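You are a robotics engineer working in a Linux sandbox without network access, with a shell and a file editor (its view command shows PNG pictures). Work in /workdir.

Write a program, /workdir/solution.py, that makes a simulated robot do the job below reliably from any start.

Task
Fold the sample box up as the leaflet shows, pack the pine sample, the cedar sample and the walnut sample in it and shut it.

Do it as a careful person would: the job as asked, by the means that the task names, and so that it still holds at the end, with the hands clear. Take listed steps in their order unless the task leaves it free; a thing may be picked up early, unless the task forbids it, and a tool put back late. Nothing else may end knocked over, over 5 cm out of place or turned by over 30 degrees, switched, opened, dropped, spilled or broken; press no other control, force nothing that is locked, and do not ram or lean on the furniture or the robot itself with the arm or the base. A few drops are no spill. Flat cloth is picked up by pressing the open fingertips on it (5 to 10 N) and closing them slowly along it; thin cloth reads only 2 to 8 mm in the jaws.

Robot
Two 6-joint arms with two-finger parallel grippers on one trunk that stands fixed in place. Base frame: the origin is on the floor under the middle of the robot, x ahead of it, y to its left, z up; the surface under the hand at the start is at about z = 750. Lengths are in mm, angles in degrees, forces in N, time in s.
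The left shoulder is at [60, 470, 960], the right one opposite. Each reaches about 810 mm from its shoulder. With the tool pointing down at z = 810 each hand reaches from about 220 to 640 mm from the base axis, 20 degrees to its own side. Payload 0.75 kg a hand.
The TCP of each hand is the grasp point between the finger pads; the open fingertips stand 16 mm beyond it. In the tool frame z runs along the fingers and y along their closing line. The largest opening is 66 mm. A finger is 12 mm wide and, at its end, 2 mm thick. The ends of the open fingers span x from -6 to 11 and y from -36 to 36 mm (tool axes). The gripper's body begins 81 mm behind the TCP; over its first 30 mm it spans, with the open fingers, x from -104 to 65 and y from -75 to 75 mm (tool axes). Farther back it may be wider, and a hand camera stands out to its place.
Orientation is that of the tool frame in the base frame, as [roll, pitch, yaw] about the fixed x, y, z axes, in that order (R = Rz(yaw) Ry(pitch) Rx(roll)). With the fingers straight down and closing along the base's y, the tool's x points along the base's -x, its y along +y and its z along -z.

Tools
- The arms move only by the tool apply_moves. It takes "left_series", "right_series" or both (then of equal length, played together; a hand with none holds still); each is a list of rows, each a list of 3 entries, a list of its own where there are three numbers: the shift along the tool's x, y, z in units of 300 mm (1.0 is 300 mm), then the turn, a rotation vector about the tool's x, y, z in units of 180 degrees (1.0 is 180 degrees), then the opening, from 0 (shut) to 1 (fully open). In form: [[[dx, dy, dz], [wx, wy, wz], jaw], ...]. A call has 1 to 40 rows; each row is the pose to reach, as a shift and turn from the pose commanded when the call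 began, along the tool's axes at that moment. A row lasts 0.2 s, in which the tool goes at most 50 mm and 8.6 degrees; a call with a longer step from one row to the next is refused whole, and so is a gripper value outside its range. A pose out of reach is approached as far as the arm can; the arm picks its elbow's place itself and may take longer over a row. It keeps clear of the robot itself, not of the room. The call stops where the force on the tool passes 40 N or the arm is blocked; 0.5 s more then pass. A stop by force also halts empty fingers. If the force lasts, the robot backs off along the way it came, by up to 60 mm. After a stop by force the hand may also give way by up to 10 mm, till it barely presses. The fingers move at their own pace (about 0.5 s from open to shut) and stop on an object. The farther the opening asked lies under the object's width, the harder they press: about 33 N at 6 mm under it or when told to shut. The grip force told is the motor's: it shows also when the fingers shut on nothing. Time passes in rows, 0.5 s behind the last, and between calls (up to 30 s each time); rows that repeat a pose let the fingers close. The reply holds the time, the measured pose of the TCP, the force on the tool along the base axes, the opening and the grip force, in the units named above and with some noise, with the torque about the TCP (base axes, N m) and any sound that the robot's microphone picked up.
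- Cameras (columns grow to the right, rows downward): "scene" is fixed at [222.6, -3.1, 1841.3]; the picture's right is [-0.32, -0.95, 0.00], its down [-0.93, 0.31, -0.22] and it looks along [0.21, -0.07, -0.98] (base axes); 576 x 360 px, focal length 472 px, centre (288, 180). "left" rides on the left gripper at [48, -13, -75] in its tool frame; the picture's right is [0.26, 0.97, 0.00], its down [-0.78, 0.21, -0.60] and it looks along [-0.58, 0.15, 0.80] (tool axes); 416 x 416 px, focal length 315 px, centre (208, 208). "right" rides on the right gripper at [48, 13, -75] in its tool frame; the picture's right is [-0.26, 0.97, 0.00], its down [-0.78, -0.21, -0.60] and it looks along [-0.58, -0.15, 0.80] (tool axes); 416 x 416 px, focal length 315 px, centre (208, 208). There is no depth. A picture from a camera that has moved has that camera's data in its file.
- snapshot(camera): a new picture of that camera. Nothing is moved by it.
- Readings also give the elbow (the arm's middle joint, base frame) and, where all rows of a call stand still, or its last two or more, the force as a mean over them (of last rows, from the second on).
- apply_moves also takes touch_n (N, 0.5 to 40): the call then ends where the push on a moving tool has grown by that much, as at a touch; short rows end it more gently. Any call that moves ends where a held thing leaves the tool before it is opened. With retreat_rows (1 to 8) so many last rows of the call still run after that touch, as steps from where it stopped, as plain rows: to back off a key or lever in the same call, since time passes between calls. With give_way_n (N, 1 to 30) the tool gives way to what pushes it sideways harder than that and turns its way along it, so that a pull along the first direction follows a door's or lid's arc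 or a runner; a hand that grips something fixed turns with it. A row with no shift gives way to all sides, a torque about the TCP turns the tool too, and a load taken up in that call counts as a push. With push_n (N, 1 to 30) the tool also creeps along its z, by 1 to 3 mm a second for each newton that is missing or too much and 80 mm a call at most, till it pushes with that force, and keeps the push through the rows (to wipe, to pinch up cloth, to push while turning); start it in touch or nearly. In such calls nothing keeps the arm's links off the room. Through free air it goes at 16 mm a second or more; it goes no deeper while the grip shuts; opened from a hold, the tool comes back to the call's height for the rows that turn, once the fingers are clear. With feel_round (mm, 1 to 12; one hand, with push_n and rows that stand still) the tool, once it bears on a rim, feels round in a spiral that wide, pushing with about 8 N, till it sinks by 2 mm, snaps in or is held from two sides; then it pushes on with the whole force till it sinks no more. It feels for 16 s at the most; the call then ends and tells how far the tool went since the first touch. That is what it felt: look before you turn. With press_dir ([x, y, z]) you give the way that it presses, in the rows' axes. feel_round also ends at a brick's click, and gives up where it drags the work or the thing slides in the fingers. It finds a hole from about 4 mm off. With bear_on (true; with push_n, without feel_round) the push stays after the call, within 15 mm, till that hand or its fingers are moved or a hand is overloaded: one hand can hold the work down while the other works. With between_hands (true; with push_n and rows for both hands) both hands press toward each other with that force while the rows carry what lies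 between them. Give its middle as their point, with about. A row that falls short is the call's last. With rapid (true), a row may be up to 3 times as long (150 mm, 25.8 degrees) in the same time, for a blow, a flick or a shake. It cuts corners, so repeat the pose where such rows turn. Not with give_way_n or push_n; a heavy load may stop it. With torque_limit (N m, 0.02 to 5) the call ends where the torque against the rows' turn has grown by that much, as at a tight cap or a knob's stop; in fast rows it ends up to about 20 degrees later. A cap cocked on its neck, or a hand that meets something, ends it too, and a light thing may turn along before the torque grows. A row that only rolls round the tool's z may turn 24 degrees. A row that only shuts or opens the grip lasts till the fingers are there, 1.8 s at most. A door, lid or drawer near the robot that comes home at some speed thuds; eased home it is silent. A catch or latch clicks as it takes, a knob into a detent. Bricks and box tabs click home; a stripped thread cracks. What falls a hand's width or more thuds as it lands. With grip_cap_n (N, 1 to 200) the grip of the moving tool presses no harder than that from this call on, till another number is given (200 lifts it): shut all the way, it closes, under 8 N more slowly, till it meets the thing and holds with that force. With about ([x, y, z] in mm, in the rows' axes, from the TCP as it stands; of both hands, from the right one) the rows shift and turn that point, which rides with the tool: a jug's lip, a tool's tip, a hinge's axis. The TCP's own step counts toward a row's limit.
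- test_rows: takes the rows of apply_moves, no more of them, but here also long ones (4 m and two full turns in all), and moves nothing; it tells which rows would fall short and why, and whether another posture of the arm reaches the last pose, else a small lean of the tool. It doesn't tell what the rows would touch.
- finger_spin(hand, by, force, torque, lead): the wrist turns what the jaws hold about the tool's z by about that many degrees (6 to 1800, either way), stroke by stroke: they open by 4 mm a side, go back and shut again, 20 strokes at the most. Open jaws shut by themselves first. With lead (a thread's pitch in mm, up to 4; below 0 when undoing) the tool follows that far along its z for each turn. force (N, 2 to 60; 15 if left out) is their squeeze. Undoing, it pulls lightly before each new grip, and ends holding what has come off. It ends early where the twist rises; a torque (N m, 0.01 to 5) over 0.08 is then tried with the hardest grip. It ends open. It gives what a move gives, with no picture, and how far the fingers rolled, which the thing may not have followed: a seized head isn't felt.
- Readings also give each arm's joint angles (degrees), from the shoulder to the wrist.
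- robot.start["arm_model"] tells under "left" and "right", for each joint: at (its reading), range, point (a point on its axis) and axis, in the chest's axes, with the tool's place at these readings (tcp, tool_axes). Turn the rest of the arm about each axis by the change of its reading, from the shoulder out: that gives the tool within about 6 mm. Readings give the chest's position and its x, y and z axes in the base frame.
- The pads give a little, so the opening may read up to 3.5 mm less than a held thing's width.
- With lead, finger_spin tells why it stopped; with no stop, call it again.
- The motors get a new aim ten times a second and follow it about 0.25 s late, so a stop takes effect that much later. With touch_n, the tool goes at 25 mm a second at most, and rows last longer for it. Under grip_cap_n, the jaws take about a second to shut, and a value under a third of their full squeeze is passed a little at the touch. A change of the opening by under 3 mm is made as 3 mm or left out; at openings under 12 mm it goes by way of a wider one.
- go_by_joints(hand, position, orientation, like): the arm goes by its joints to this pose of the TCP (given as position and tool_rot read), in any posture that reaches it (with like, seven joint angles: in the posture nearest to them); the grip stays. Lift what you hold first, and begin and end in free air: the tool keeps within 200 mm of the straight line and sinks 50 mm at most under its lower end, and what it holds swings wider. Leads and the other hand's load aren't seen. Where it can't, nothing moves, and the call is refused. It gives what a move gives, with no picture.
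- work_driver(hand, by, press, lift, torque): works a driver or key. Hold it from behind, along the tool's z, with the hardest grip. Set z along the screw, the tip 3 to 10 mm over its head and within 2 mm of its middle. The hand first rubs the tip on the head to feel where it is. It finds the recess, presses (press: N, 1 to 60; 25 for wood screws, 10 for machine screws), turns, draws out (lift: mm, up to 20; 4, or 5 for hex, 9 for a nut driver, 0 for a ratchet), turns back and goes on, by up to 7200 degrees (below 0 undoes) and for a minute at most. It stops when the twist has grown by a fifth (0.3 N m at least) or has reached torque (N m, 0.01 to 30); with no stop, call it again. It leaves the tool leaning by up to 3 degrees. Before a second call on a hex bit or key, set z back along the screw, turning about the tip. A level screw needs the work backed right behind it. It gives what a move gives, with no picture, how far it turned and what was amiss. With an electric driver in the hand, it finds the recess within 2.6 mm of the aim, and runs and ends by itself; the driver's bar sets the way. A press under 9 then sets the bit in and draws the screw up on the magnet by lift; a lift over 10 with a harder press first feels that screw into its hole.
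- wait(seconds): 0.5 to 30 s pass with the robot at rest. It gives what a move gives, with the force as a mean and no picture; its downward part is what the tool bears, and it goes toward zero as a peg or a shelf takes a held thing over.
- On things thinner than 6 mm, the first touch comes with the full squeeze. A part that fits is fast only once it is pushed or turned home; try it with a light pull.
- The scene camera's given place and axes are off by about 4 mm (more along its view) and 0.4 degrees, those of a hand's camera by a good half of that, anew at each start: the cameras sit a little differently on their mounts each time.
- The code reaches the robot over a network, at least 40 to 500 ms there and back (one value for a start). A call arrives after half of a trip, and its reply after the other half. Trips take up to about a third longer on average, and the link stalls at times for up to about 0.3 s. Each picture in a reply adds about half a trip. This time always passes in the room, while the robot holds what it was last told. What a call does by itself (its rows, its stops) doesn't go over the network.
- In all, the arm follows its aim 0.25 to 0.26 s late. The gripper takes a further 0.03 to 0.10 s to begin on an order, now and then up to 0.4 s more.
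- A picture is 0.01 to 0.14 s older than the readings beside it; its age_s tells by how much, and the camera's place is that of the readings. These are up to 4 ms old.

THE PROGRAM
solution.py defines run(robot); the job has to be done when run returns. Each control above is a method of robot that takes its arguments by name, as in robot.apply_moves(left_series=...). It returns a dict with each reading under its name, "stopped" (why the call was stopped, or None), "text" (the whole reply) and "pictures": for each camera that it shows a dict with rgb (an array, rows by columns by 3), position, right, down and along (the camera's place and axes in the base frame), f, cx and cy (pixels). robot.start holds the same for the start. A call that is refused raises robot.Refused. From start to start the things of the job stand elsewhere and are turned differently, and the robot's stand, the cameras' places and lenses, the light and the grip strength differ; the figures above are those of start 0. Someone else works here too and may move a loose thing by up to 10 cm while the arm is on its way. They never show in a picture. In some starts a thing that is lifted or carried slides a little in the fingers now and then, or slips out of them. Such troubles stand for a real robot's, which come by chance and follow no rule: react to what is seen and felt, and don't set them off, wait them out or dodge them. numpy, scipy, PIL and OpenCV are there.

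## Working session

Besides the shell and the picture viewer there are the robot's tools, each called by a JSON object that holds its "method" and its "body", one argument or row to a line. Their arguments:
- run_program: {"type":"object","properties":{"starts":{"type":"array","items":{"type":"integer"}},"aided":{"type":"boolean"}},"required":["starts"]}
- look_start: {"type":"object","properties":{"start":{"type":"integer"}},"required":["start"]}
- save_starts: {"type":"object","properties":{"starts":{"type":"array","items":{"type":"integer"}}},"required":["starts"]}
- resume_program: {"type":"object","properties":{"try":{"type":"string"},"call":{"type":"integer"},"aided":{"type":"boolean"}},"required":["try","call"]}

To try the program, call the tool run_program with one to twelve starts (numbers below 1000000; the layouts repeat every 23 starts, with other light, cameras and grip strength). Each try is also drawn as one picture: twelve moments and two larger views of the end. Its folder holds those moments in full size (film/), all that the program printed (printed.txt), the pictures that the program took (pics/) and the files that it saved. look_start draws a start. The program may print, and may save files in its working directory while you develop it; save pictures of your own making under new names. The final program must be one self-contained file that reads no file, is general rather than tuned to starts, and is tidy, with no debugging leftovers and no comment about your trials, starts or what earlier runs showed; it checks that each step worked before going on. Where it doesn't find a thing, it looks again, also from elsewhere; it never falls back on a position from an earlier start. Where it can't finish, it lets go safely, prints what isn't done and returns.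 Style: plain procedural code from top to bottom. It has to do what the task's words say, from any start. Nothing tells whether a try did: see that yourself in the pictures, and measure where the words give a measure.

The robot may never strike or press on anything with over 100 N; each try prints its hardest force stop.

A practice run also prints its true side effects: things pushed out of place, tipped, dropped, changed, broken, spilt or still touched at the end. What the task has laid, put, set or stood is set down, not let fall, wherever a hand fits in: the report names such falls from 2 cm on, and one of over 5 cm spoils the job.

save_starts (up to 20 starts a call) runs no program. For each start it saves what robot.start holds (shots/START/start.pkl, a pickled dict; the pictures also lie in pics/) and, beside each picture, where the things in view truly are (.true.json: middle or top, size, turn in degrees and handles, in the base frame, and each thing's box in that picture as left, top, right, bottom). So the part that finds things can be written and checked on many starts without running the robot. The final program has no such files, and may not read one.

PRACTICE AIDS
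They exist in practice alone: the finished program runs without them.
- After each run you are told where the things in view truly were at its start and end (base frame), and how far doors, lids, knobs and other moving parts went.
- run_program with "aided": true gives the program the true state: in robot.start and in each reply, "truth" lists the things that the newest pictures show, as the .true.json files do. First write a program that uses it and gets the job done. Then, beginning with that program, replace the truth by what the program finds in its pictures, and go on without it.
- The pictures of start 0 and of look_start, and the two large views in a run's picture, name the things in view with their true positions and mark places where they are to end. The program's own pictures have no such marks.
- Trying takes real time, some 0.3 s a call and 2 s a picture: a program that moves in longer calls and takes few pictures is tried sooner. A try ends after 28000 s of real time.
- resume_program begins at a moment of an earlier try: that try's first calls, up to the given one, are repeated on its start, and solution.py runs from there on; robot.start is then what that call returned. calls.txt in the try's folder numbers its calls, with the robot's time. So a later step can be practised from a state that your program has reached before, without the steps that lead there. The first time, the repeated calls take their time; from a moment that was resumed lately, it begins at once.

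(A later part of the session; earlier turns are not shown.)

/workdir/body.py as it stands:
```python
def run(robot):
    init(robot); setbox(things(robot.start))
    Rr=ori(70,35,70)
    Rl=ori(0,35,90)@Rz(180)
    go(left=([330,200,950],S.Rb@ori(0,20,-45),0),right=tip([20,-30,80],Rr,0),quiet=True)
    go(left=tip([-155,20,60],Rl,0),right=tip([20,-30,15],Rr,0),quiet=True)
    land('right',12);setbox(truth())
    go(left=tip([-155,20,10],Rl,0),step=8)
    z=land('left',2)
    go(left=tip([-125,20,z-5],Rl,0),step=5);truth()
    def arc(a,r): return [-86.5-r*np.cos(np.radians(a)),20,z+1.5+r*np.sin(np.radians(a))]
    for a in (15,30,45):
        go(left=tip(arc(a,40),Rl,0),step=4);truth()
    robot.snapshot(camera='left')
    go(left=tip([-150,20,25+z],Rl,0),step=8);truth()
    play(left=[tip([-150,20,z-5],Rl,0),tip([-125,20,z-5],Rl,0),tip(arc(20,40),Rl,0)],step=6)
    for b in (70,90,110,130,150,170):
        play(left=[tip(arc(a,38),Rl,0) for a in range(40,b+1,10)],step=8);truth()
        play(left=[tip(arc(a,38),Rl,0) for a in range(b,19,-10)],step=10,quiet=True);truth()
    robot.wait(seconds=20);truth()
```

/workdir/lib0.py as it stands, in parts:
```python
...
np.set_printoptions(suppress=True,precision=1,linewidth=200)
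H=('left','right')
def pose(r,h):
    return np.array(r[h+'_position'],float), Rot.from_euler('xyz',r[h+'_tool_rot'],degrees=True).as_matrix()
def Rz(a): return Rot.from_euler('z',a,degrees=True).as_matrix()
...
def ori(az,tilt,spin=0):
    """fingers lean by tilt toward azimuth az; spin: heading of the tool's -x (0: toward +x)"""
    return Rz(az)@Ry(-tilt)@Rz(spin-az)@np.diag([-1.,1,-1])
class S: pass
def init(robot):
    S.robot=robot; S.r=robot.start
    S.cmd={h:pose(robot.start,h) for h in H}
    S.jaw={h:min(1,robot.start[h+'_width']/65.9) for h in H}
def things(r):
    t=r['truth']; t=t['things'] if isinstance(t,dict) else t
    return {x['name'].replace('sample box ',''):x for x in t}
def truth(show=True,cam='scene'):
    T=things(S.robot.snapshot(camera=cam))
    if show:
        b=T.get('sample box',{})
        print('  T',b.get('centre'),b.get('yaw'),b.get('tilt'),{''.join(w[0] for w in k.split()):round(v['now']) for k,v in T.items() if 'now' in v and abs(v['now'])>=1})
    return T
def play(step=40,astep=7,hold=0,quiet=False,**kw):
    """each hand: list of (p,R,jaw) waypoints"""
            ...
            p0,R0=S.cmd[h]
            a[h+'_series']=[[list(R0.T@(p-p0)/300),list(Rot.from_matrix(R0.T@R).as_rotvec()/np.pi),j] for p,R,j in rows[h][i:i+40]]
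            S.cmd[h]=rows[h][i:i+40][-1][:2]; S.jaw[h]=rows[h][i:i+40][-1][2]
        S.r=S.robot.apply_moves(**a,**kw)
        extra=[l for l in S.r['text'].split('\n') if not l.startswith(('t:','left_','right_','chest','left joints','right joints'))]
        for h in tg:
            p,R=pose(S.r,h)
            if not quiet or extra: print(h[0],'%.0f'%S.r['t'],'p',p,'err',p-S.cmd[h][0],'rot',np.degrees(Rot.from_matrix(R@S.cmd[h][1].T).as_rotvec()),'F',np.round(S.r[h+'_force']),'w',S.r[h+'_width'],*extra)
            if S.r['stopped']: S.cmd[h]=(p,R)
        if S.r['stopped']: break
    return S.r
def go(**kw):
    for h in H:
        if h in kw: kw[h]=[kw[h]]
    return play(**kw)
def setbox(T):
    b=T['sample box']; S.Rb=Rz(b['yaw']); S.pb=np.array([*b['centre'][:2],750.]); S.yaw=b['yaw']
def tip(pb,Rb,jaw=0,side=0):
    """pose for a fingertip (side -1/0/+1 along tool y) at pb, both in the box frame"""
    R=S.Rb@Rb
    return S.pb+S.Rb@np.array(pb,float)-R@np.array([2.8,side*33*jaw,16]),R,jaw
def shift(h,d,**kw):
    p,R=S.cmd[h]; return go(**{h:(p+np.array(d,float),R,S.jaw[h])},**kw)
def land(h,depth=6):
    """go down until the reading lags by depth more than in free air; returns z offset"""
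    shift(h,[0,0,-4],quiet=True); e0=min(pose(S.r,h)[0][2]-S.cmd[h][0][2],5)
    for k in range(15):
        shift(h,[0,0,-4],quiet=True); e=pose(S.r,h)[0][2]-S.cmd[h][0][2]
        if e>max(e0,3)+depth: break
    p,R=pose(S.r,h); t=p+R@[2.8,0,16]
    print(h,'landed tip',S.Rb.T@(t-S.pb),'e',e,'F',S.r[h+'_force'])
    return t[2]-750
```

{"method": "run_program", "body": {
  "starts": [0],
  "aided": true
}}

```text
start 0: the program ran to its end; ended at 81 s after 54 calls; force stops 0; side effects: sample box is still touched; picture: runs/007_start0/film.png
truly, at the start (base frame, mm): sample box middle [456.0, 33.0, 751.0], turned -10.0 degrees; pine sample middle [325.0, -287.0, 763.0], turned -91.0 degrees; sample box inside top [456.0, 35.0, 753.0], turned -10.0 degrees; cedar sample middle [509.0, -255.0, 763.0], turned -90.0 degrees; walnut sample middle [571.0, -342.0, 763.0], turned -80.0 degrees; sample box left side middle [346.0, 53.0, 751.0], turned to 0.0 degrees (shut 90.0, open 0.0); sample box left back ear middle [367.0, 168.0, 751.0], turned to 0.0 degrees (shut 90.0, open 0.0); sample box left front ear middle [325.0, -62.0, 751.0], turned to -0.0 degrees (shut 90.0, open 0.0); sample box inner wall middle [425.0, -139.0, 751.0], turned to 0.0 degrees (shut 90.0, open 0.0); sample box wall top middle [430.0, -111.0, 751.0], turned to -0.0 degrees (shut 90.0, open 0.0); sample box back wall middle [477.0, 149.0, 751.0], turned to -0.0 degrees (shut 90.0, open 0.0); sample box front wall middle [435.0, -82.0, 751.0], turned to -0.0 degrees (shut 90.0, open 0.0); sample box right front ear middle [545.0, -103.0, 751.0], turned to -0.0 degrees (shut 90.0, open 0.0); sample box right side middle [566.0, 13.0, 751.0], turned to 0.0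 degrees (shut 90.0, open 0.0); sample box left lid wing middle [398.0, 280.0, 751.0], turned to 0.0 degrees (shut 90.0, open 0.0); sample box right back ear middle [587.0, 128.0, 751.0], turned to 0.0 degrees (shut 90.0, open 0.0)
truly, at the end (base frame, mm): sample box middle [473.0, 36.0, 751.0], turned -15.0 degrees; pine sample middle [325.0, -287.0, 763.0], turned -91.0 degrees; sample box inside top [474.0, 38.0, 753.0], turned -15.0 degrees; cedar sample middle [509.0, -255.0, 763.0], turned -90.0 degrees; walnut sample middle [571.0, -342.0, 763.0], turned -80.0 degrees; sample box left side middle [365.0, 65.0, 751.0], turned to 0.0 degrees (shut 90.0, open 0.0); sample box front wall middle [443.0, -77.0, 751.0], turned to 0.0 degrees (shut 90.0, open 0.0); sample box left back ear middle [396.0, 178.0, 752.0], turned to 0.2 degrees (shut 90.0, open 0.0); sample box right side middle [582.0, 7.0, 752.0], turned to 0.1 degrees (shut 90.0, open 0.0); sample box wall top middle [435.0, -105.0, 752.0], turned to -0.0 degrees (shut 90.0, open 0.0); sample box right front ear middle [551.0, -107.0, 752.0], turned to 0.0 degrees (shut 90.0, open 0.0); sample box left front ear middle [335.0, -48.0, 752.0], turned to 0.0 degrees (shut 90.0, open 0.0); sample box inner wall middle [428.0, -133.0, 752.0], turned to -0.0 degrees (shut 90.0, open 0.0); sample box back wall middle [504.0, 149.0, 751.0], turned to 0.0 degrees (shut 90.0, open 0.0); sample box right back ear middle [612.0, 120.0, 752.0], turned to 0.0 degrees (shut 90.0, open 0.0); sample box left lid wing middle [435.0, 287.0, 752.0], turned to 0.0 degrees (shut 90.0, open 0.0)
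truly, parts that move: sample box left side turns from 90 (shut) to 0 (open) degrees: 0 at the start, 0 to 0.1 on the way, 0 at the end; sample box left back ear turns from 90 (shut) to 0 (open) degrees: 0 at the start, 0 to 0.2 on the way, 0.2 at the end; sample box left front ear turns from 90 (shut) to 0 (open) degrees: -0 at the start, -0 to -0 on the way, 0 at the end; sample box inner wall turns from 90 (shut) to 0 (open) degrees: 0 at the start, 0 to 0 on the way, -0 at the end; sample box wall top turns from 90 (shut) to 0 (open) degrees: -0 at the start, -0 to -0 on the way, -0 at the end; sample box back wall turns from 90 (shut) to 0 (open) degrees: -0 at the start, -0 to -0 on the way, 0 at the end; sample box front wall turns from 90 (shut) to 0 (open) degrees: -0 at the start, -0 to -0 on the way, 0 at the end; sample box right front ear turns from 90 (shut) to 0 (open) degrees: -0 at the start, -0 to -0 on the way, 0 at the end
right landed tip [ 27.4 -26.    5.4] e 18.187553269593195 F [-8.4, -8.2, 12.9]
  T [460.0, 37.0, 751.0] -10.0 0 {}
l 12 p [301.6  78.3 780. ] err [ 0.3 -4.1  6.9] rot [-0.5 -0.6 -0.4] F [-0. -0.  3.] w 0.0
left landed tip [-153.7   18.2   -2.3] e 7.593567291376189 F [-5.0, 7.2, 11.1]
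l 18 p [319.7  70.1 761.6] err [-11.1  -7.1   5.8] rot [-0.5 -0.3 -1.2] F [-9.  8.  8.] w 0.0
  T [473.0, 35.0, 751.0] -15.0 0 {}
l 19 p [329.9  78.5 767.6] err [-0.8  1.2 -5.1] rot [0.4 0.  0.1] F [ 2. -3. -6.] w 0.0
  T [473.0, 35.0, 751.0] -15.0 0 {}
l 21 p [331.7  79.1 775.2] err [-2.9  2.5 -7.1] rot [ 0.8  0.2 -0.1] F [-2.  2. -6.] w 0.0
  T [473.0, 35.0, 751.0] -15.0 0 {}
l 22 p [337.9  78.3 783. ] err [-3.   2.8 -7.6] rot [ 0.9  0.3 -0.1] F [-1.  1. -6.] w 0.0
  T [473.0, 35.0, 751.0] -15.0 0 {}
l 24 p [309.6  81.4 782.7] err [ 3.4 -0.2 -3.1] rot [ 0.4 -0.2  0.1] F [ 3. -8. -5.] w 0.0
  T [473.0, 35.0, 751.0] -15.0 0 {}
l 27 p [330.6  79.7 769.5] err [-1.1  2.6 -6.5] rot [0.7 0.1 0. ] F [-0. -0. -6.] w 0.0
l 29 p [353.2  76.  790.8] err [-2.8  3.2 -7.2] rot [ 0.9  0.3 -0.1] F [-1.  1. -6.] w 0.0
  T [473.0, 35.0, 751.0] -15.0 0 {}
  T [473.0, 35.0, 751.0] -15.0 0 {}
l 33 p [367.1  71.7 799.1] err [-1.7  1.1 -1.2] rot [ 0.2 -0.  -0.1] F [-3.  5. -1.] w 0.0
  T [473.0, 35.0, 751.0] -15.0 0 {}
  T [473.0, 36.0, 751.0] -15.0 0 {}
l 37 p [379.7  68.2 801.5] err [-1.9 -0.1  3.5] rot [-0.2 -0.3  0.1] F [-4.  7.  3.] w 0.0
  T [473.0, 36.0, 751.0] -15.0 0 {}
  T [473.0, 36.0, 751.0] -15.0 0 {}
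l 43 p [391.1  66.3 794.5] err [-1.7 -0.   3.1] rot [-0.1 -0.2  0.1] F [-5.  8.  3.] w 0.0
  T [473.0, 36.0, 751.0] -15.0 0 {}
  T [473.0, 36.0, 751.0] -15.0 0 {}
l 49 p [398.9  63.9 785. ] err [-2.3 -0.9  3.7] rot [-0.1 -0.1  0.1] F [-4.  6.  4.] w 0.0
  T [473.0, 36.0, 751.0] -15.0 0 {}
  T [473.0, 36.0, 751.0] -15.0 0 {}
l 56 p [403.9  63.1 773.2] err [-1.7 -1.   4.3] rot [ 0.1 -0.1 -0.3] F [-4.  7.  5.] w 0.0
  T [473.0, 36.0, 751.0] -15.0 0 {}
  T [473.0, 36.0, 751.0] -15.0 0 {}
  T [473.0, 36.0, 751.0] -15.0 0 {}
```

```bash
cd /workdir; sed -i 's/Rr=ori(70,35,70)/Rr=ori(70,35,70)/; s/tip(\[20,-30,\([0-9]*\)\],Rr,0)/tip([40,-5,\1],Rr,1)/; s/,20,z/,0,z/g; s/\[-15\(.\),20,/[-15\1,0,/g; s/\[-125,20/[-125,0/g' body.py; sed -i 's/for b in (70,90,110,130,150,170)/for b in (70,90,110,130,150)/' body.py; cat body.py; cat lib0.py body.py > solution.py
```

```text
def run(robot):
    init(robot); setbox(things(robot.start))
    Rr=ori(70,35,70)
    Rl=ori(0,35,90)@Rz(180)
    go(left=([330,200,950],S.Rb@ori(0,20,-45),0),right=tip([40,-5,80],Rr,1),quiet=True)
    go(left=tip([-155,0,60],Rl,0),right=tip([40,-5,15],Rr,1),quiet=True)
    land('right',12);setbox(truth())
    go(left=tip([-155,0,10],Rl,0),step=8)
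    z=land('left',2)
    go(left=tip([-125,0,z-5],Rl,0),step=5);truth()
    def arc(a,r): return [-86.5-r*np.cos(np.radians(a)),0,z+1.5+r*np.sin(np.radians(a))]
    for a in (15,30,45):
        go(left=tip(arc(a,40),Rl,0),step=4);truth()
    robot.snapshot(camera='left')
    go(left=tip([-150,0,25+z],Rl,0),step=8);truth()
    play(left=[tip([-150,0,z-5],Rl,0),tip([-125,0,z-5],Rl,0),tip(arc(20,40),Rl,0)],step=6)
    for b in (70,90,110,130,150):
        play(left=[tip(arc(a,38),Rl,0) for a in range(40,b+1,10)],step=8);truth()
        play(left=[tip(arc(a,38),Rl,0) for a in range(b,19,-10)],step=10,quiet=True);truth()
    robot.wait(seconds=20);truth()
```

{"method": "run_program", "body": {
  "starts": [0],
  "aided": true
}}

```text
start 0: the program ran to its end; ended at 73 s after 49 calls; force stops 0; side effects: sample box is still touched; picture: runs/008_start0/film.png
truly, at the start (base frame, mm): sample box middle [456.0, 33.0, 751.0], turned -10.0 degrees; pine sample middle [325.0, -287.0, 763.0], turned -91.0 degrees; sample box inside top [456.0, 35.0, 753.0], turned -10.0 degrees; cedar sample middle [509.0, -255.0, 763.0], turned -90.0 degrees; walnut sample middle [571.0, -342.0, 763.0], turned -80.0 degrees; sample box left side middle [346.0, 53.0, 751.0], turned to 0.0 degrees (shut 90.0, open 0.0); sample box left back ear middle [367.0, 168.0, 751.0], turned to 0.0 degrees (shut 90.0, open 0.0); sample box left front ear middle [325.0, -62.0, 751.0], turned to -0.0 degrees (shut 90.0, open 0.0); sample box inner wall middle [425.0, -139.0, 751.0], turned to 0.0 degrees (shut 90.0, open 0.0); sample box wall top middle [430.0, -111.0, 751.0], turned to -0.0 degrees (shut 90.0, open 0.0); sample box back wall middle [477.0, 149.0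, 751.0], turned to -0.0 degrees (shut 90.0, open 0.0); sample box front wall middle [435.0, -82.0, 751.0], turned to -0.0 degrees (shut 90.0, open 0.0); sample box right front ear middle [545.0, -103.0, 751.0], turned to -0.0 degrees (shut 90.0, open 0.0); sample box right side middle [566.0, 13.0, 751.0], turned to 0.0 degrees (shut 90.0, open 0.0); sample box left lid wing middle [398.0, 280.0, 751.0], turned to 0.0 degrees (shut 90.0, open 0.0); sample box right back ear middle [587.0, 128.0, 751.0], turned to 0.0 degrees (shut 90.0, open 0.0)
truly, at the end (base frame, mm): sample box middle [473.0, 36.0, 751.0], turned -10.0 degrees; pine sample middle [325.0, -287.0, 763.0], turned -91.0 degrees; sample box inside top [473.0, 37.0, 753.0], turned -10.0 degrees; cedar sample middle [509.0, -255.0, 763.0], turned -90.0 degrees; walnut sample middle [571.0, -342.0, 763.0], turned -80.0 degrees; sample box left side middle [362.0, 54.0, 752.0], turned to 0.0 degrees (shut 90.0, open 0.0); sample box right side middle [583.0, 17.0, 752.0], turned to 0.0 degrees (shut 90.0, open 0.0); sample box left back ear middle [382.0, 169.0, 752.0], turned to 0.2 degrees (shut 90.0, open 0.0); sample box front wall middle [453.0, -80.0, 752.0], turned to 0.1 degrees (shut 90.0, open 0.0); sample box back wall middle [492.0, 151.0, 751.0], turned to 0.0 degrees (shut 90.0, open 0.0); sample box left front ear middle [343.0, -62.0, 752.0], turned to 0.0 degrees (shut 90.0, open 0.0); sample box right front ear middle [564.0, -99.0, 752.0], turned to -0.0 degrees (shut 90.0, open 0.0); sample box wall top middle [449.0, -108.0, 752.0], turned to -0.0 degrees (shut 90.0, open 0.0); sample box right back ear middle [603.0, 132.0, 752.0], turned to 0.2 degrees (shut 90.0, open 0.0);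 sample box inner wall middle [444.0, -136.0, 752.0], turned to -0.0 degrees (shut 90.0, open 0.0); sample box left lid wing middle [411.0, 282.0, 752.0], turned to 0.0 degrees (shut 90.0, open 0.0)
truly, parts that move: sample box left side turns from 90 (shut) to 0 (open) degrees: 0 at the start, 0 to 0 on the way, 0 at the end; sample box left back ear turns from 90 (shut) to 0 (open) degrees: 0 at the start, 0 to 0.2 on the way, 0.2 at the end; sample box left front ear turns from 90 (shut) to 0 (open) degrees: -0 at the start, -0 to -0 on the way, 0 at the end; sample box inner wall turns from 90 (shut) to 0 (open) degrees: 0 at the start, 0 to 0 on the way, -0 at the end; sample box wall top turns from 90 (shut) to 0 (open) degrees: -0 at the start, -0 to -0 on the way, -0 at the end; sample box back wall turns from 90 (shut) to 0 (open) degrees: -0 at the start, -0 to -0 on the way, 0 at the end; sample box front wall turns from 90 (shut) to 0 (open) degrees: -0 at the start, -0 to 0.1 on the way, 0.1 at the end; sample box right front ear turns from 90 (shut) to 0 (open) degrees: -0 at the start, -0 to -0 on the way, -0 at the end
right landed tip [45.6 -0.2  7.6] e 16.487553269593263 F [-10.3, -9.8, 13.7]
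  T [460.0, 38.0, 751.0] -10.0 0 {}
l 11 p [298.7  58.8 780. ] err [ 0.9 -5.   6.9] rot [-0.9 -0.5 -0.1] F [-1. -1.  3.] w 0.0
left landed tip [-153.2   -3.1   -1.9] e 7.993567291376166 F [-3.6, 3.8, 9.9]
l 17 p [314.2  49.8 761.7] err [-13.2  -8.7   5.5] rot [-0.7 -0.3 -1.6] F [-10.   9.   8.] w 0.0
  T [472.0, 36.0, 751.0] -10.0 0 {}
l 19 p [325.5  59.  767. ] err [-1.7  0.4 -6.1] rot [0.2 0.2 0. ] F [ 1. -4. -6.] w 0.0
  T [473.0, 36.0, 751.0] -10.0 0 {}
l 20 p [328.7  60.9 774.7] err [-2.5  3.  -8. ] rot [ 0.7  0.2 -0.1] F [-1.  1. -5.] w 0.0
  T [473.0, 36.0, 751.0] -10.0 0 {}
l 21 p [334.5  60.2 782.5] err [-2.9  3.4 -8.5] rot [ 0.8  0.3 -0.2] F [-0. -0. -6.] w 0.0
  T [473.0, 36.0, 751.0] -10.0 0 {}
l 23 p [305.2  62.7 782. ] err [ 2.4 -0.2 -4.2] rot [ 0.2 -0.1 -0. ] F [ 3. -8. -6.] w 0.0
  T [473.0, 36.0, 751.0] -10.0 0 {}
l 26 p [328.   61.6 769.7] err [-0.3  3.2 -6.7] rot [0.5 0.1 0.1] F [ 2. -1. -7.] w 0.0
l 28 p [349.4  57.3 790.9] err [-3.1  3.2 -7.5] rot [ 0.7  0.3 -0.1] F [-1.  2. -5.] w 0.0
  T [473.0, 36.0, 751.0] -10.0 0 {}
  T [473.0, 36.0, 751.0] -10.0 0 {}
l 32 p [362.9  52.8 799.6] err [-2.4  0.9 -1.1] rot [-0.  -0.  -0.1] F [-2.  6. -1.] w 0.0
  T [473.0, 36.0, 751.0] -10.0 0 {}
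  T [473.0, 36.0, 751.0] -10.0 0 {}
l 37 p [376.3  49.2 802.3] err [-1.8 -0.4  3.9] rot [-0.3 -0.2  0. ] F [-5.  8.  3.] w 0.0
  T [473.0, 36.0, 751.0] -10.0 0 {}
  T [473.0, 36.0, 751.0] -10.0 0 {}
l 42 p [387.6  48.4 795.4] err [-1.7  0.8  3.6] rot [-0.2 -0.2  0. ] F [-5.  7.  2.] w 0.0
  T [473.0, 36.0, 751.0] -10.0 0 {}
  T [473.0, 36.0, 751.0] -10.0 0 {}
l 49 p [395.9  46.6 785.2] err [-1.8  0.5  3.5] rot [-0.3 -0.   0.2] F [-5.  8.  3.] w 0.0
  T [473.0, 36.0, 751.0] -10.0 0 {}
  T [473.0, 36.0, 751.0] -10.0 0 {}
  T [473.0, 36.0, 751.0] -10.0 0 {}
```

```bash
cd /workdir; cat > body.py <<'E'
def run(robot):
    init(robot); setbox(things(robot.start))
    Rr=ori(70,35,70)
    Rl=ori(0,30,90)@Rz(180)
    sd=1 if (Rl@[0,1,0])[2]<0 else -1
    T=lambda p:tip(p,Rl,1,sd)
    go(left=([330,200,950],S.Rb@ori(0,20,-45),1),right=tip([45,-5,80],Rr,1),quiet=True)
    go(left=T([-165,0,60]),right=tip([45,-5,15],Rr,1),quiet=True)
    land('right',22);setbox(truth())
    go(left=T([-165,0,10]),step=8,quiet=True)
    z=land('left',2);robot.snapshot(camera='left')
    go(left=T([-120,0,z-4]),step=5);truth();robot.snapshot(camera='left')
    def arc(a,r): return [-86.5-r*np.cos(np.radians(a)),0,z+1.5+r*np.sin(np.radians(a))]
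    for p in ([-120,0,z+10],[-118,0,z+18],[-112,0,z+26]):
        go(left=T(p),step=4);truth();robot.snapshot(camera='left')
    for b in (70,90,110):
        play(left=[T(arc(a,38)) for a in range(40,b+1,10)],step=8);truth();robot.snapshot(camera='left')
        play(left=[T(arc(a,38)) for a in range(b,19,-10)],step=10,quiet=True);truth()
    robot.wait(seconds=20);truth()
E
cat lib0.py body.py > solution.py
```

```text
(no output)
```

{"method": "run_program", "body": {
  "starts": [0],
  "aided": true
}}

```text
start 0: the program ran to its end; ended at 57 s after 46 calls; force stops 0; side effects: sample box is still touched; picture: runs/009_start0/film.png
truly, at the start (base frame, mm): sample box middle [456.0, 33.0, 751.0], turned -10.0 degrees; pine sample middle [325.0, -287.0, 763.0], turned -91.0 degrees; sample box inside top [456.0, 35.0, 753.0], turned -10.0 degrees; cedar sample middle [509.0, -255.0, 763.0], turned -90.0 degrees; walnut sample middle [571.0, -342.0, 763.0], turned -80.0 degrees; sample box left side middle [346.0, 53.0, 751.0], turned to 0.0 degrees (shut 90.0, open 0.0); sample box left back ear middle [367.0, 168.0, 751.0], turned to 0.0 degrees (shut 90.0, open 0.0); sample box left front ear middle [325.0, -62.0, 751.0], turned to -0.0 degrees (shut 90.0, open 0.0); sample box inner wall middle [425.0, -139.0, 751.0], turned to 0.0 degrees (shut 90.0, open 0.0); sample box wall top middle [430.0, -111.0, 751.0], turned to -0.0 degrees (shut 90.0, open 0.0); sample box back wall middle [477.0, 149.0, 751.0], turned to -0.0 degrees (shut 90.0, open 0.0); sample box front wall middle [435.0, -82.0, 751.0], turned to -0.0 degrees (shut 90.0, open 0.0); sample box right front ear middle [545.0, -103.0, 751.0], turned to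 -0.0 degrees (shut 90.0, open 0.0); sample box right side middle [566.0, 13.0, 751.0], turned to 0.0 degrees (shut 90.0, open 0.0); sample box left lid wing middle [398.0, 280.0, 751.0], turned to 0.0 degrees (shut 90.0, open 0.0); sample box right back ear middle [587.0, 128.0, 751.0], turned to 0.0 degrees (shut 90.0, open 0.0)
truly, at the end (base frame, mm): sample box middle [465.0, 44.0, 751.0], turned -10.0 degrees; pine sample middle [325.0, -287.0, 763.0], turned -91.0 degrees; sample box inside top [465.0, 46.0, 753.0], turned -10.0 degrees; cedar sample middle [509.0, -255.0, 763.0], turned -90.0 degrees; walnut sample middle [571.0, -342.0, 763.0], turned -80.0 degrees; sample box left side middle [354.0, 64.0, 752.0], turned to 0.0 degrees (shut 90.0, open 0.0); sample box right side middle [575.0, 24.0, 752.0], turned to 0.1 degrees (shut 90.0, open 0.0); sample box front wall middle [444.0, -72.0, 751.0], turned to 0.0 degrees (shut 90.0, open 0.0); sample box left back ear middle [375.0, 179.0, 752.0], turned to 0.1 degrees (shut 90.0, open 0.0); sample box back wall middle [486.0, 159.0, 751.0], turned to 0.0 degrees (shut 90.0, open 0.0); sample box right front ear middle [554.0, -92.0, 752.0], turned to -0.0 degrees (shut 90.0, open 0.0); sample box wall top middle [438.0, -100.0, 752.0], turned to -0.0 degrees (shut 90.0, open 0.0); sample box left front ear middle [333.0, -52.0, 752.0], turned to -0.0 degrees (shut 90.0, open 0.0); sample box right back ear middle [596.0, 139.0, 752.0], turned to 0.0 degrees (shut 90.0, open 0.0); sample box inner wall middle [433.0, -128.0, 752.0], turned to -0.0 degrees (shut 90.0, open 0.0); sample box left lid wing middle [406.0, 291.0, 752.0], turned to 0.0 degrees (shut 90.0, open 0.0)
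truly, parts that move: sample box left side turns from 90 (shut) to 0 (open) degrees: 0 at the start, 0 to 0 on the way, 0 at the end; sample box left back ear turns from 90 (shut) to 0 (open) degrees: 0 at the start, 0 to 0.1 on the way, 0.1 at the end; sample box left front ear turns from 90 (shut) to 0 (open) degrees: -0 at the start, -0 to -0 on the way, -0 at the end; sample box inner wall turns from 90 (shut) to 0 (open) degrees: 0 at the start, 0 to 0 on the way, -0 at the end; sample box wall top turns from 90 (shut) to 0 (open) degrees: -0 at the start, -0 to -0 on the way, -0 at the end; sample box back wall turns from 90 (shut) to 0 (open) degrees: -0 at the start, -0 to -0 on the way, 0 at the end; sample box front wall turns from 90 (shut) to 0 (open) degrees: -0 at the start, -0 to 0.1 on the way, 0 at the end; sample box right front ear turns from 90 (shut) to 0 (open) degrees: -0 at the start, -0 to -0 on the way, -0 at the end
right landed tip [54.1  4.   7.7] e 28.38755326959324 F [-8.7, -9.0, 18.3]
  T [464.0, 42.0, 751.0] -10.0 0 {}
left landed tip [-134.9   -4.2   22.2] e 7.643593539448943 F [0.1, -0.2, 3.3]
l 18 p [363.1  56.2 802.4] err [-2.5 -0.3  3.8] rot [-0.2 -0.1  0. ] F [-5.  7.  3.] w 65.9
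  T [464.0, 43.0, 751.0] -10.0 0 {}
l 20 p [362.2  59.5 803.7] err [-3.4  3.  -8.9] rot [1.  0.5 0. ] F [ 0. -0. -5.] w 65.9
  T [464.0, 43.0, 751.0] -10.0 0 {}
l 21 p [363.7  58.8 811. ] err [-3.9  2.6 -9.6] rot [ 1.   0.6 -0.1] F [-1.  0. -6.] w 65.9
  T [464.0, 43.0, 751.0] -10.0 0 {}
l 23 p [369.5  57.6 818.9] err [-4.   2.5 -9.7] rot [ 1.   0.6 -0.1] F [-1.  0. -6.] w 65.9
  T [464.0, 43.0, 751.0] -10.0 0 {}
l 24 p [382.1  55.4 832.9] err [-3.7  2.5 -6.9] rot [0.8 0.6 0. ] F [-2.  2. -4.] w 65.9
  T [464.0, 43.0, 751.0] -10.0 0 {}
  T [464.0, 43.0, 751.0] -10.0 0 {}
l 28 p [396.6  51.1 844.3] err [-2.   0.4  2.2] rot [-0.2  0.   0.1] F [-6.  8.  2.] w 65.9
  T [464.0, 43.0, 751.0] -10.0 0 {}
  T [464.0, 43.0, 751.0] -10.0 0 {}
l 33 p [409.   48.5 842.2] err [-2.4  0.1  2.4] rot [-0.1  0.   0. ] F [-7.  9.  0.] w 65.9
  T [464.0, 44.0, 751.0] -10.0 0 {}
  T [464.0, 44.0, 751.0] -10.0 0 {}
  T [465.0, 44.0, 751.0] -10.0 0 {}
```

```bash
cd /workdir; python3 - <<'E'
s=open('lib0.py').read()
s=s[:s.index('def land(')]
s=s.replace("            if S.r['stopped']: S.cmd[h]=(p,R)","            S.log.append((h,S.cmd[h],{k[len(h)+1:]:v for k,v in S.r.items() if k.startswith(h)},S.r['stopped']))\n            if S.r['stopped']: S.cmd[h]=(p,R)")
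s=s.replace("S.robot=robot;","S.log=[]; S.robot=robot;")
s+='''def land(h,more=0,side=0):
    zs=[pose(S.r,h)[0][2]]
    for k in range(20):
        shift(h,[0,0,-4],quiet=True); zs.append(pose(S.r,h)[0][2])
        if zs[-2]-zs[-1]<1.3 and zs[-1]-S.cmd[h][0][2]>6 and k>0: break
    if more: shift(h,[0,0,-more],quiet=True,step=5)
    p,R=pose(S.r,h); t=p+R@[2.8,side*33*S.jaw[h],16]
    print(h,'landed tip',S.Rb.T@(t-S.pb),'e',p-S.cmd[h][0],'F',S.r[h+'_force'])
    return t[2]-750
def dump(): pickle.dump((S.robot.start['arm_model'],S.log),open('log.pkl','wb'))
'''
open('lib0.py','w').write(s)
s=open('body.py').read()
s=s.replace("land('right',22)","land('right',15)").replace("land('left',2)","land('left',0,sd)")+"    dump()\n"
open('body.py','w').write(s)
E
cat lib0.py body.py > solution.py
```

```text
(no output)
```

{"method": "run_program", "body": {
  "starts": [0],
  "aided": true
}}

```text
start 0: the program ran to its end; ended at 55 s after 44 calls; force stops 0; side effects: sample box is still touched; picture: runs/010_start0/film.png
truly, at the start (base frame, mm): sample box middle [456.0, 33.0, 751.0], turned -10.0 degrees; pine sample middle [325.0, -287.0, 763.0], turned -91.0 degrees; sample box inside top [456.0, 35.0, 753.0], turned -10.0 degrees; cedar sample middle [509.0, -255.0, 763.0], turned -90.0 degrees; walnut sample middle [571.0, -342.0, 763.0], turned -80.0 degrees; sample box left side middle [346.0, 53.0, 751.0], turned to 0.0 degrees (shut 90.0, open 0.0); sample box left back ear middle [367.0, 168.0, 751.0], turned to 0.0 degrees (shut 90.0, open 0.0); sample box left front ear middle [325.0, -62.0, 751.0], turned to -0.0 degrees (shut 90.0, open 0.0); sample box inner wall middle [425.0, -139.0, 751.0], turned to 0.0 degrees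 (shut 90.0, open 0.0); sample box wall top middle [430.0, -111.0, 751.0], turned to -0.0 degrees (shut 90.0, open 0.0); sample box back wall middle [477.0, 149.0, 751.0], turned to -0.0 degrees (shut 90.0, open 0.0); sample box front wall middle [435.0, -82.0, 751.0], turned to -0.0 degrees (shut 90.0, open 0.0); sample box right front ear middle [545.0, -103.0, 751.0], turned to -0.0 degrees (shut 90.0, open 0.0); sample box right side middle [566.0, 13.0, 751.0], turned to 0.0 degrees (shut 90.0, open 0.0); sample box left lid wing middle [398.0, 280.0, 751.0], turned to 0.0 degrees (shut 90.0, open 0.0); sample box right back ear middle [587.0, 128.0, 751.0], turned to 0.0 degrees (shut 90.0, open 0.0)
truly, at the end (base frame, mm): sample box middle [470.0, 40.0, 751.0], turned -9.0 degrees; pine sample middle [325.0, -287.0, 763.0], turned -91.0 degrees; sample box inside top [471.0, 42.0, 753.0], turned -9.0 degrees; cedar sample middle [509.0, -255.0, 763.0], turned -90.0 degrees; walnut sample middle [571.0, -342.0, 763.0], turned -80.0 degrees; sample box left side middle [360.0, 58.0, 751.0], turned to 0.0 degrees (shut 90.0, open 0.0); sample box right side middle [581.0, 22.0, 752.0], turned to 0.1 degrees (shut 90.0, open 0.0); sample box left back ear middle [379.0, 174.0, 752.0], turned to 0.1 degrees (shut 90.0, open 0.0); sample box front wall middle [451.0, -76.0, 752.0], turned to 0.1 degrees (shut 90.0, open 0.0); sample box back wall middle [489.0, 156.0, 751.0], turned to 0.0 degrees (shut 90.0, open 0.0); sample box right front ear middle [562.0, -94.0, 752.0], turned to 0.0 degrees (shut 90.0, open 0.0); sample box left front ear middle [341.0, -58.0, 752.0], turned to 0.0 degrees (shut 90.0, open 0.0); sample box wall top middle [446.0, -104.0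, 752.0], turned to -0.0 degrees (shut 90.0, open 0.0); sample box right back ear middle [600.0, 137.0, 752.0], turned to 0.0 degrees (shut 90.0, open 0.0); sample box inner wall middle [442.0, -132.0, 752.0], turned to -0.0 degrees (shut 90.0, open 0.0); sample box left lid wing middle [408.0, 286.0, 752.0], turned to 0.0 degrees (shut 90.0, open 0.0)
truly, parts that move: sample box left side turns from 90 (shut) to 0 (open) degrees: 0 at the start, 0 to 0.1 on the way, 0 at the end; sample box left back ear turns from 90 (shut) to 0 (open) degrees: 0 at the start, 0 to 0.2 on the way, 0.1 at the end; sample box left front ear turns from 90 (shut) to 0 (open) degrees: -0 at the start, -0 to -0 on the way, 0 at the end; sample box inner wall turns from 90 (shut) to 0 (open) degrees: 0 at the start, 0 to 0 on the way, -0 at the end; sample box wall top turns from 90 (shut) to 0 (open) degrees: -0 at the start, -0 to -0 on the way, -0 at the end; sample box back wall turns from 90 (shut) to 0 (open) degrees: -0 at the start, -0 to -0 on the way, 0 at the end; sample box front wall turns from 90 (shut) to 0 (open) degrees: -0 at the start, -0 to 0.1 on the way, 0.1 at the end; sample box right front ear turns from 90 (shut) to 0 (open) degrees: -0 at the start, -0 to -0 on the way, 0 at the end
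right landed tip [53.1  1.9  7.6] e [ 8.8  5.1 23.4] F [-9.2, -8.8, 15.9]
  T [462.0, 41.0, 751.0] -10.0 0 {}
left landed tip [-162.8   -3.7   -0.4] e [ 1.2 -3.8  9.8] F [-4.0, 2.9, 11.5]
l 17 p [346.   46.1 780.5] err [-17.6  -9.4   4.5] rot [-0.3  0.3 -1.6] F [-12.  10.   7.] w 65.9
  T [470.0, 40.0, 751.0] -9.0 0 {}
l 19 p [347.6  50.1 780.5] err [-16.   -5.4  -9.5] rot [ 0.7  0.9 -1.4] F [-4. -2. -7.] w 65.9
  T [470.0, 40.0, 751.0] -9.0 0 {}
l 20 p [364.1  59.5 789. ] err [-1.5  4.3 -9. ] rot [1.  0.6 0.3] F [ 0. -1. -6.] w 65.9
  T [470.0, 40.0, 751.0] -9.0 0 {}
l 22 p [368.   57.4 795.6] err [ -3.5   3.3 -10.4] rot [ 1.   0.6 -0.1] F [-1.  1. -5.] w 65.9
  T [470.0, 40.0, 751.0] -9.0 0 {}
l 23 p [380.9  54.2 809.6] err [-2.9  2.3 -7.6] rot [0.7 0.5 0. ] F [-3.  2. -3.] w 65.9
  T [470.0, 40.0, 751.0] -9.0 0 {}
  T [470.0, 40.0, 751.0] -9.0 0 {}
l 27 p [394.5  49.6 822.1] err [-2.1 -0.1  2.6] rot [-0.1  0.   0. ] F [-5.  8.  2.] w 65.9
  T [470.0, 40.0, 751.0] -9.0 0 {}
  T [470.0, 40.0, 751.0] -9.0 0 {}
l 32 p [406.5  47.7 819.7] err [-2.9  0.3  2.5] rot [-0.1  0.   0. ] F [-5.  9.  1.] w 65.9
  T [470.0, 40.0, 751.0] -9.0 0 {}
  T [470.0, 40.0, 751.0] -9.0 0 {}
  T [470.0, 40.0, 751.0] -9.0 0 {}
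```

```bash
cd /workdir; cat > kin.py <<'E'
import numpy as np
from scipy.spatial.transform import Rotation as Rot
J6=[0,1,3,4,5,6]
class Arm:
    def __init__(s,m,chest=(0,0,960.)):
        s.at=np.radians(m['at'])[J6]; s.pt=np.array(m['point'])[J6]+chest; s.ax=np.array(m['axis'])[J6]
        s.ax/=np.linalg.norm(s.ax,axis=1)[:,None]
        s.tcp=np.array(m['tcp'])+chest; U,_,V=np.linalg.svd(np.array(m['tool_axes']).T); s.R=U@V
        s.lim=np.radians(m['range'])[J6]
    def fk(s,q):
        R=np.eye(3);t=np.zeros(3);A=[];P=[]
        for a,p,d in zip(s.ax,s.pt,q-s.at):
            A.append(R@a);P.append(R@p+t)
            Rj=Rot.from_rotvec(a*d).as_matrix(); t=t+R@(p-Rj@p); R=R@Rj
        A=np.array(A);P=np.array(P);p=R@s.tcp+t
        return p,R@s.R,np.vstack([np.cross(A,p-P).T,A.T]),P
    def ik(s,p,R,q):
        q=np.array(q,float)
        for i in range(60):
            pp,RR,J,_=s.fk(q); e=np.r_[p-pp,200*Rot.from_matrix(R@RR.T).as_rotvec()]
            if np.linalg.norm(e)<.02: break
            J=J*np.r_[1,1,1,200,200,200][:,None]
            d=np.linalg.solve(J.T@J+np.eye(6)*4,J.T@e); q+=d*min(1,.3/np.abs(d).max())
        return q,np.linalg.norm(e)
E
python3 - <<'E'
from kin import *
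import pickle,glob
np.set_printoptions(suppress=True,precision=2,linewidth=200)
m,log=pickle.load(open(glob.glob('runs/010_start0/**/log.pkl',recursive=True)[0],'rb'))
for h in('left','right'):
    a=Arm(m[h]);D=[];T=[]
    for hh,(p,R),r,st in log:
        if hh!=h: continue
        q=np.radians(r['joint angles'])[J6]
        pp,RR,J,_=a.fk(q); Rm=Rot.from_euler('xyz',r['tool_rot'],degrees=True).as_matrix()
        qm,_=a.ik(np.array(r['position']),Rm,q); qc,e=a.ik(p,R,q)
        tau=(J[:3].T@r['force'])/1000+J[3:].T@r['ft_torque']
        D.append(qm-qc);T.append(tau)
        if h=='right' or len(D)%2: print(h[0],np.degrees(qm-qc),tau,(pp-r['position']).round(1))
    D=np.array(D);T=np.array(T)
    for j in range(6): 
        c=np.polyfit(D[:,j],T[:,j],1); print(j,c,np.std(np.polyval(c,D[:,j])-T[:,j]).round(2))
E
```

```text
l [ 0.17  0.33 -0.16  0.29 -0.11  0.59] [ 0.38  0.01 -2.41  0.04 -1.46  0.13] [-0.2 -0.   0.1]
l [ 0.2  -0.7  -0.56  0.17  0.43 -0.5 ] [ 0.43 -1.92 -1.64 -0.34 -0.3  -0.06] [0.1 0.5 0. ]
l [ 0.15 -0.66 -0.55  0.31  0.36 -0.65] [ 0.2  -1.67 -1.32 -0.26 -0.14 -0.03] [ 0.1  0.3 -0.3]
l [ 0.13 -0.48 -0.48  0.28  0.39 -0.55] [-0.04 -1.51 -0.58 -0.23  0.26 -0.1 ] [-0.2 -0.2 -0.4]
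l [ 2.21 -0.9   0.56  0.68  0.3  -0.01] [ 2.29 -1.09  3.34  1.05  1.45  0.01] [-0.1 -0.3 -0.1]
l [-0.08  0.89  0.16  0.24  0.18 -0.03] [ 0.07  2.52  1.05  0.32 -0.21  0.07] [ 0.  -0.1  0.1]
l [ 0.15  0.64  0.35 -0.01 -0.07  0.22] [0.55 2.05 1.94 0.49 0.35 0.04] [-0.1 -0.  -0.4]
l [ 0.2  -0.48  0.3   0.12  0.16  0.06] [-0.68  0.37  2.68  0.34  1.5   0.05] [ 0.2 -0.2  0.4]
l [ 0.26 -0.59  0.55  0.01  0.07  0.25] [-0.84  0.59  2.96  0.4   1.66  0.09] [-0.2 -0.5  0.2]
0 [57.3   0.05] 0.52
1 [137.68   0.13] 1.14
2 [243.39   0.47] 0.72
3 [19.71  0.01] 0.45
4 [32.69 -0.02] 0.89
5 [10.42  0.04] 0.03
r [-0.26 -0.01  0.05 -1.22  0.63  1.26] [ 0.36  0.81  3.36 -0.09  2.28  0.05] [ 0.  -0.1 -0.5]
r [-0.19 -0.08 -0.95 -1.19  0.93  1.04] [-0.26 -2.14 -1.52  0.1  -0.44  0.06] [-0.2 -0.2  0.2]
r [-0.19 -0.04 -0.82 -1.22  0.87  1.03] [ 0.38 -1.87 -0.88  0.15 -0.04  0.05] [0.1 0.2 0.6]
r [-0.17  0.05 -0.72 -1.37  0.96  1.24] [ 0.37 -0.99  0.66  0.06  0.77  0.03] [-0.   0.   0.2]
r [-0.17 -0.24 -0.67 -1.33  1.01  1.24] [ 0.5  -2.56  0.59  0.11  1.1   0.03] [ 0.   0.  -0.2]
r [-0.21 -0.6  -0.56 -0.88  0.83  0.94] [ 0.47 -2.96  1.25  0.16  1.64  0.08] [0.1 0.2 0.3]
r [-0.19 -1.48 -1.27 -0.9   0.77  1.38] [ 0.74 -7.85 -1.86  0.57  0.73  0.18] [-0.1 -0.  -0. ]
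0 [-6.14  0.34] 0.28
1 [261.32  -0.95] 0.88
2 [246.56   3.26] 0.46
3 [38.58  0.93] 0.14
4 [-240.07    4.46] 0.71
5 [ 6.49 -0.06] 0.05
```

```bash
cd /workdir
python3 - <<'E'
s=open('lib0.py').read()
s=s.replace("H=('left','right')","H=('left','right')\n"+open('kin.py').read()+"KP=np.array([43,265,227,10.4,37,10.4])\n")
s=s.replace("S.log=[];","S.arm={h:Arm(robot.start['arm_model'][h]) for h in H}; S.log=[];")
s+='''def qnow(h): return np.radians(S.r[h+'_joint angles'])[J6]
def force(h,t,F,side=0):
    """command that gives force F (box frame, on the thing) at the tip when the tool is at t"""
    p,R,j=t; a=S.arm[h]; q,e=a.ik(p,R,qnow(h)); J=a.fk(q)[2]
    F=S.Rb@np.array(F,float); r=R@[2.8,side*33*j,16]
    tau=(J[:3].T@F+J[3:].T@np.cross(r,F))/1000
    p,R,_,_=a.fk(q+tau/KP)
    return p,R,j
def sync(h,t):
    p,R,j=t
    S.r=S.robot.go_by_joints(hand=h,position=list(p),orientation=list(Rot.from_matrix(R).as_euler('xyz',degrees=True)))
    S.cmd[h]=(np.array(p,float),R); pp,RR=pose(S.r,h)
    print('sync',h,pp-p,np.degrees(Rot.from_matrix(RR@R.T).as_rotvec()),S.r[h+'_joint angles'])
def tippos(h,side=0):
    p,R=pose(S.r,h); return S.Rb.T@(p+R@[2.8,side*33*S.jaw[h],16]-S.pb)
'''
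open('lib0.py','w').write(s)
E
cat > body.py <<'E'
def run(robot):
    init(robot); setbox(things(robot.start))
    Rr=ori(70,35,70)
    Rl=ori(0,45,90)@Rz(180)
    sd=1 if (Rl@[0,1,0])[2]<0 else -1
    T=lambda p:tip(p,Rl,1,sd)
    sync('left',([330,200,950],S.Rb@ori(0,20,-45),1)); sync('right',tip([45,-5,80],Rr,1))
    go(left=T([-165,0,60]),right=tip([45,-5,15],Rr,1),quiet=True)
    go(right=force('right',tip([45,-5,7],Rr,1),[0,0,-25]),step=5);setbox(truth())
    for N in (8,14):
        go(left=T([-165,0,20]),step=15,quiet=True)
        z=land('left',0,sd)
        go(left=force('left',T([-140,0,z]),[2,0,-3],sd),step=5);print(tippos('left',sd))
        go(left=force('left',T([-140,0,z]),[N,0,-1],sd),right=force('right',tip([45,-5,7],Rr,1),[-N/2,0,-25]),step=5);print(tippos('left',sd));truth();robot.snapshot(camera='left')
        for dz in (8,14,20,26):
            go(left=force('left',T([-140,0,z+dz]),[N,0,0],sd),step=2);print(tippos('left',sd));t=truth()
        if t['left side']['now']>5: break
        go(left=T([-165,0,40]),right=force('right',tip([45,-5,7],Rr,1),[0,0,-25]),step=15,quiet=True);setbox(truth())
    dump()
E
cat lib0.py body.py > solution.py
```

```text
(no output)
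```

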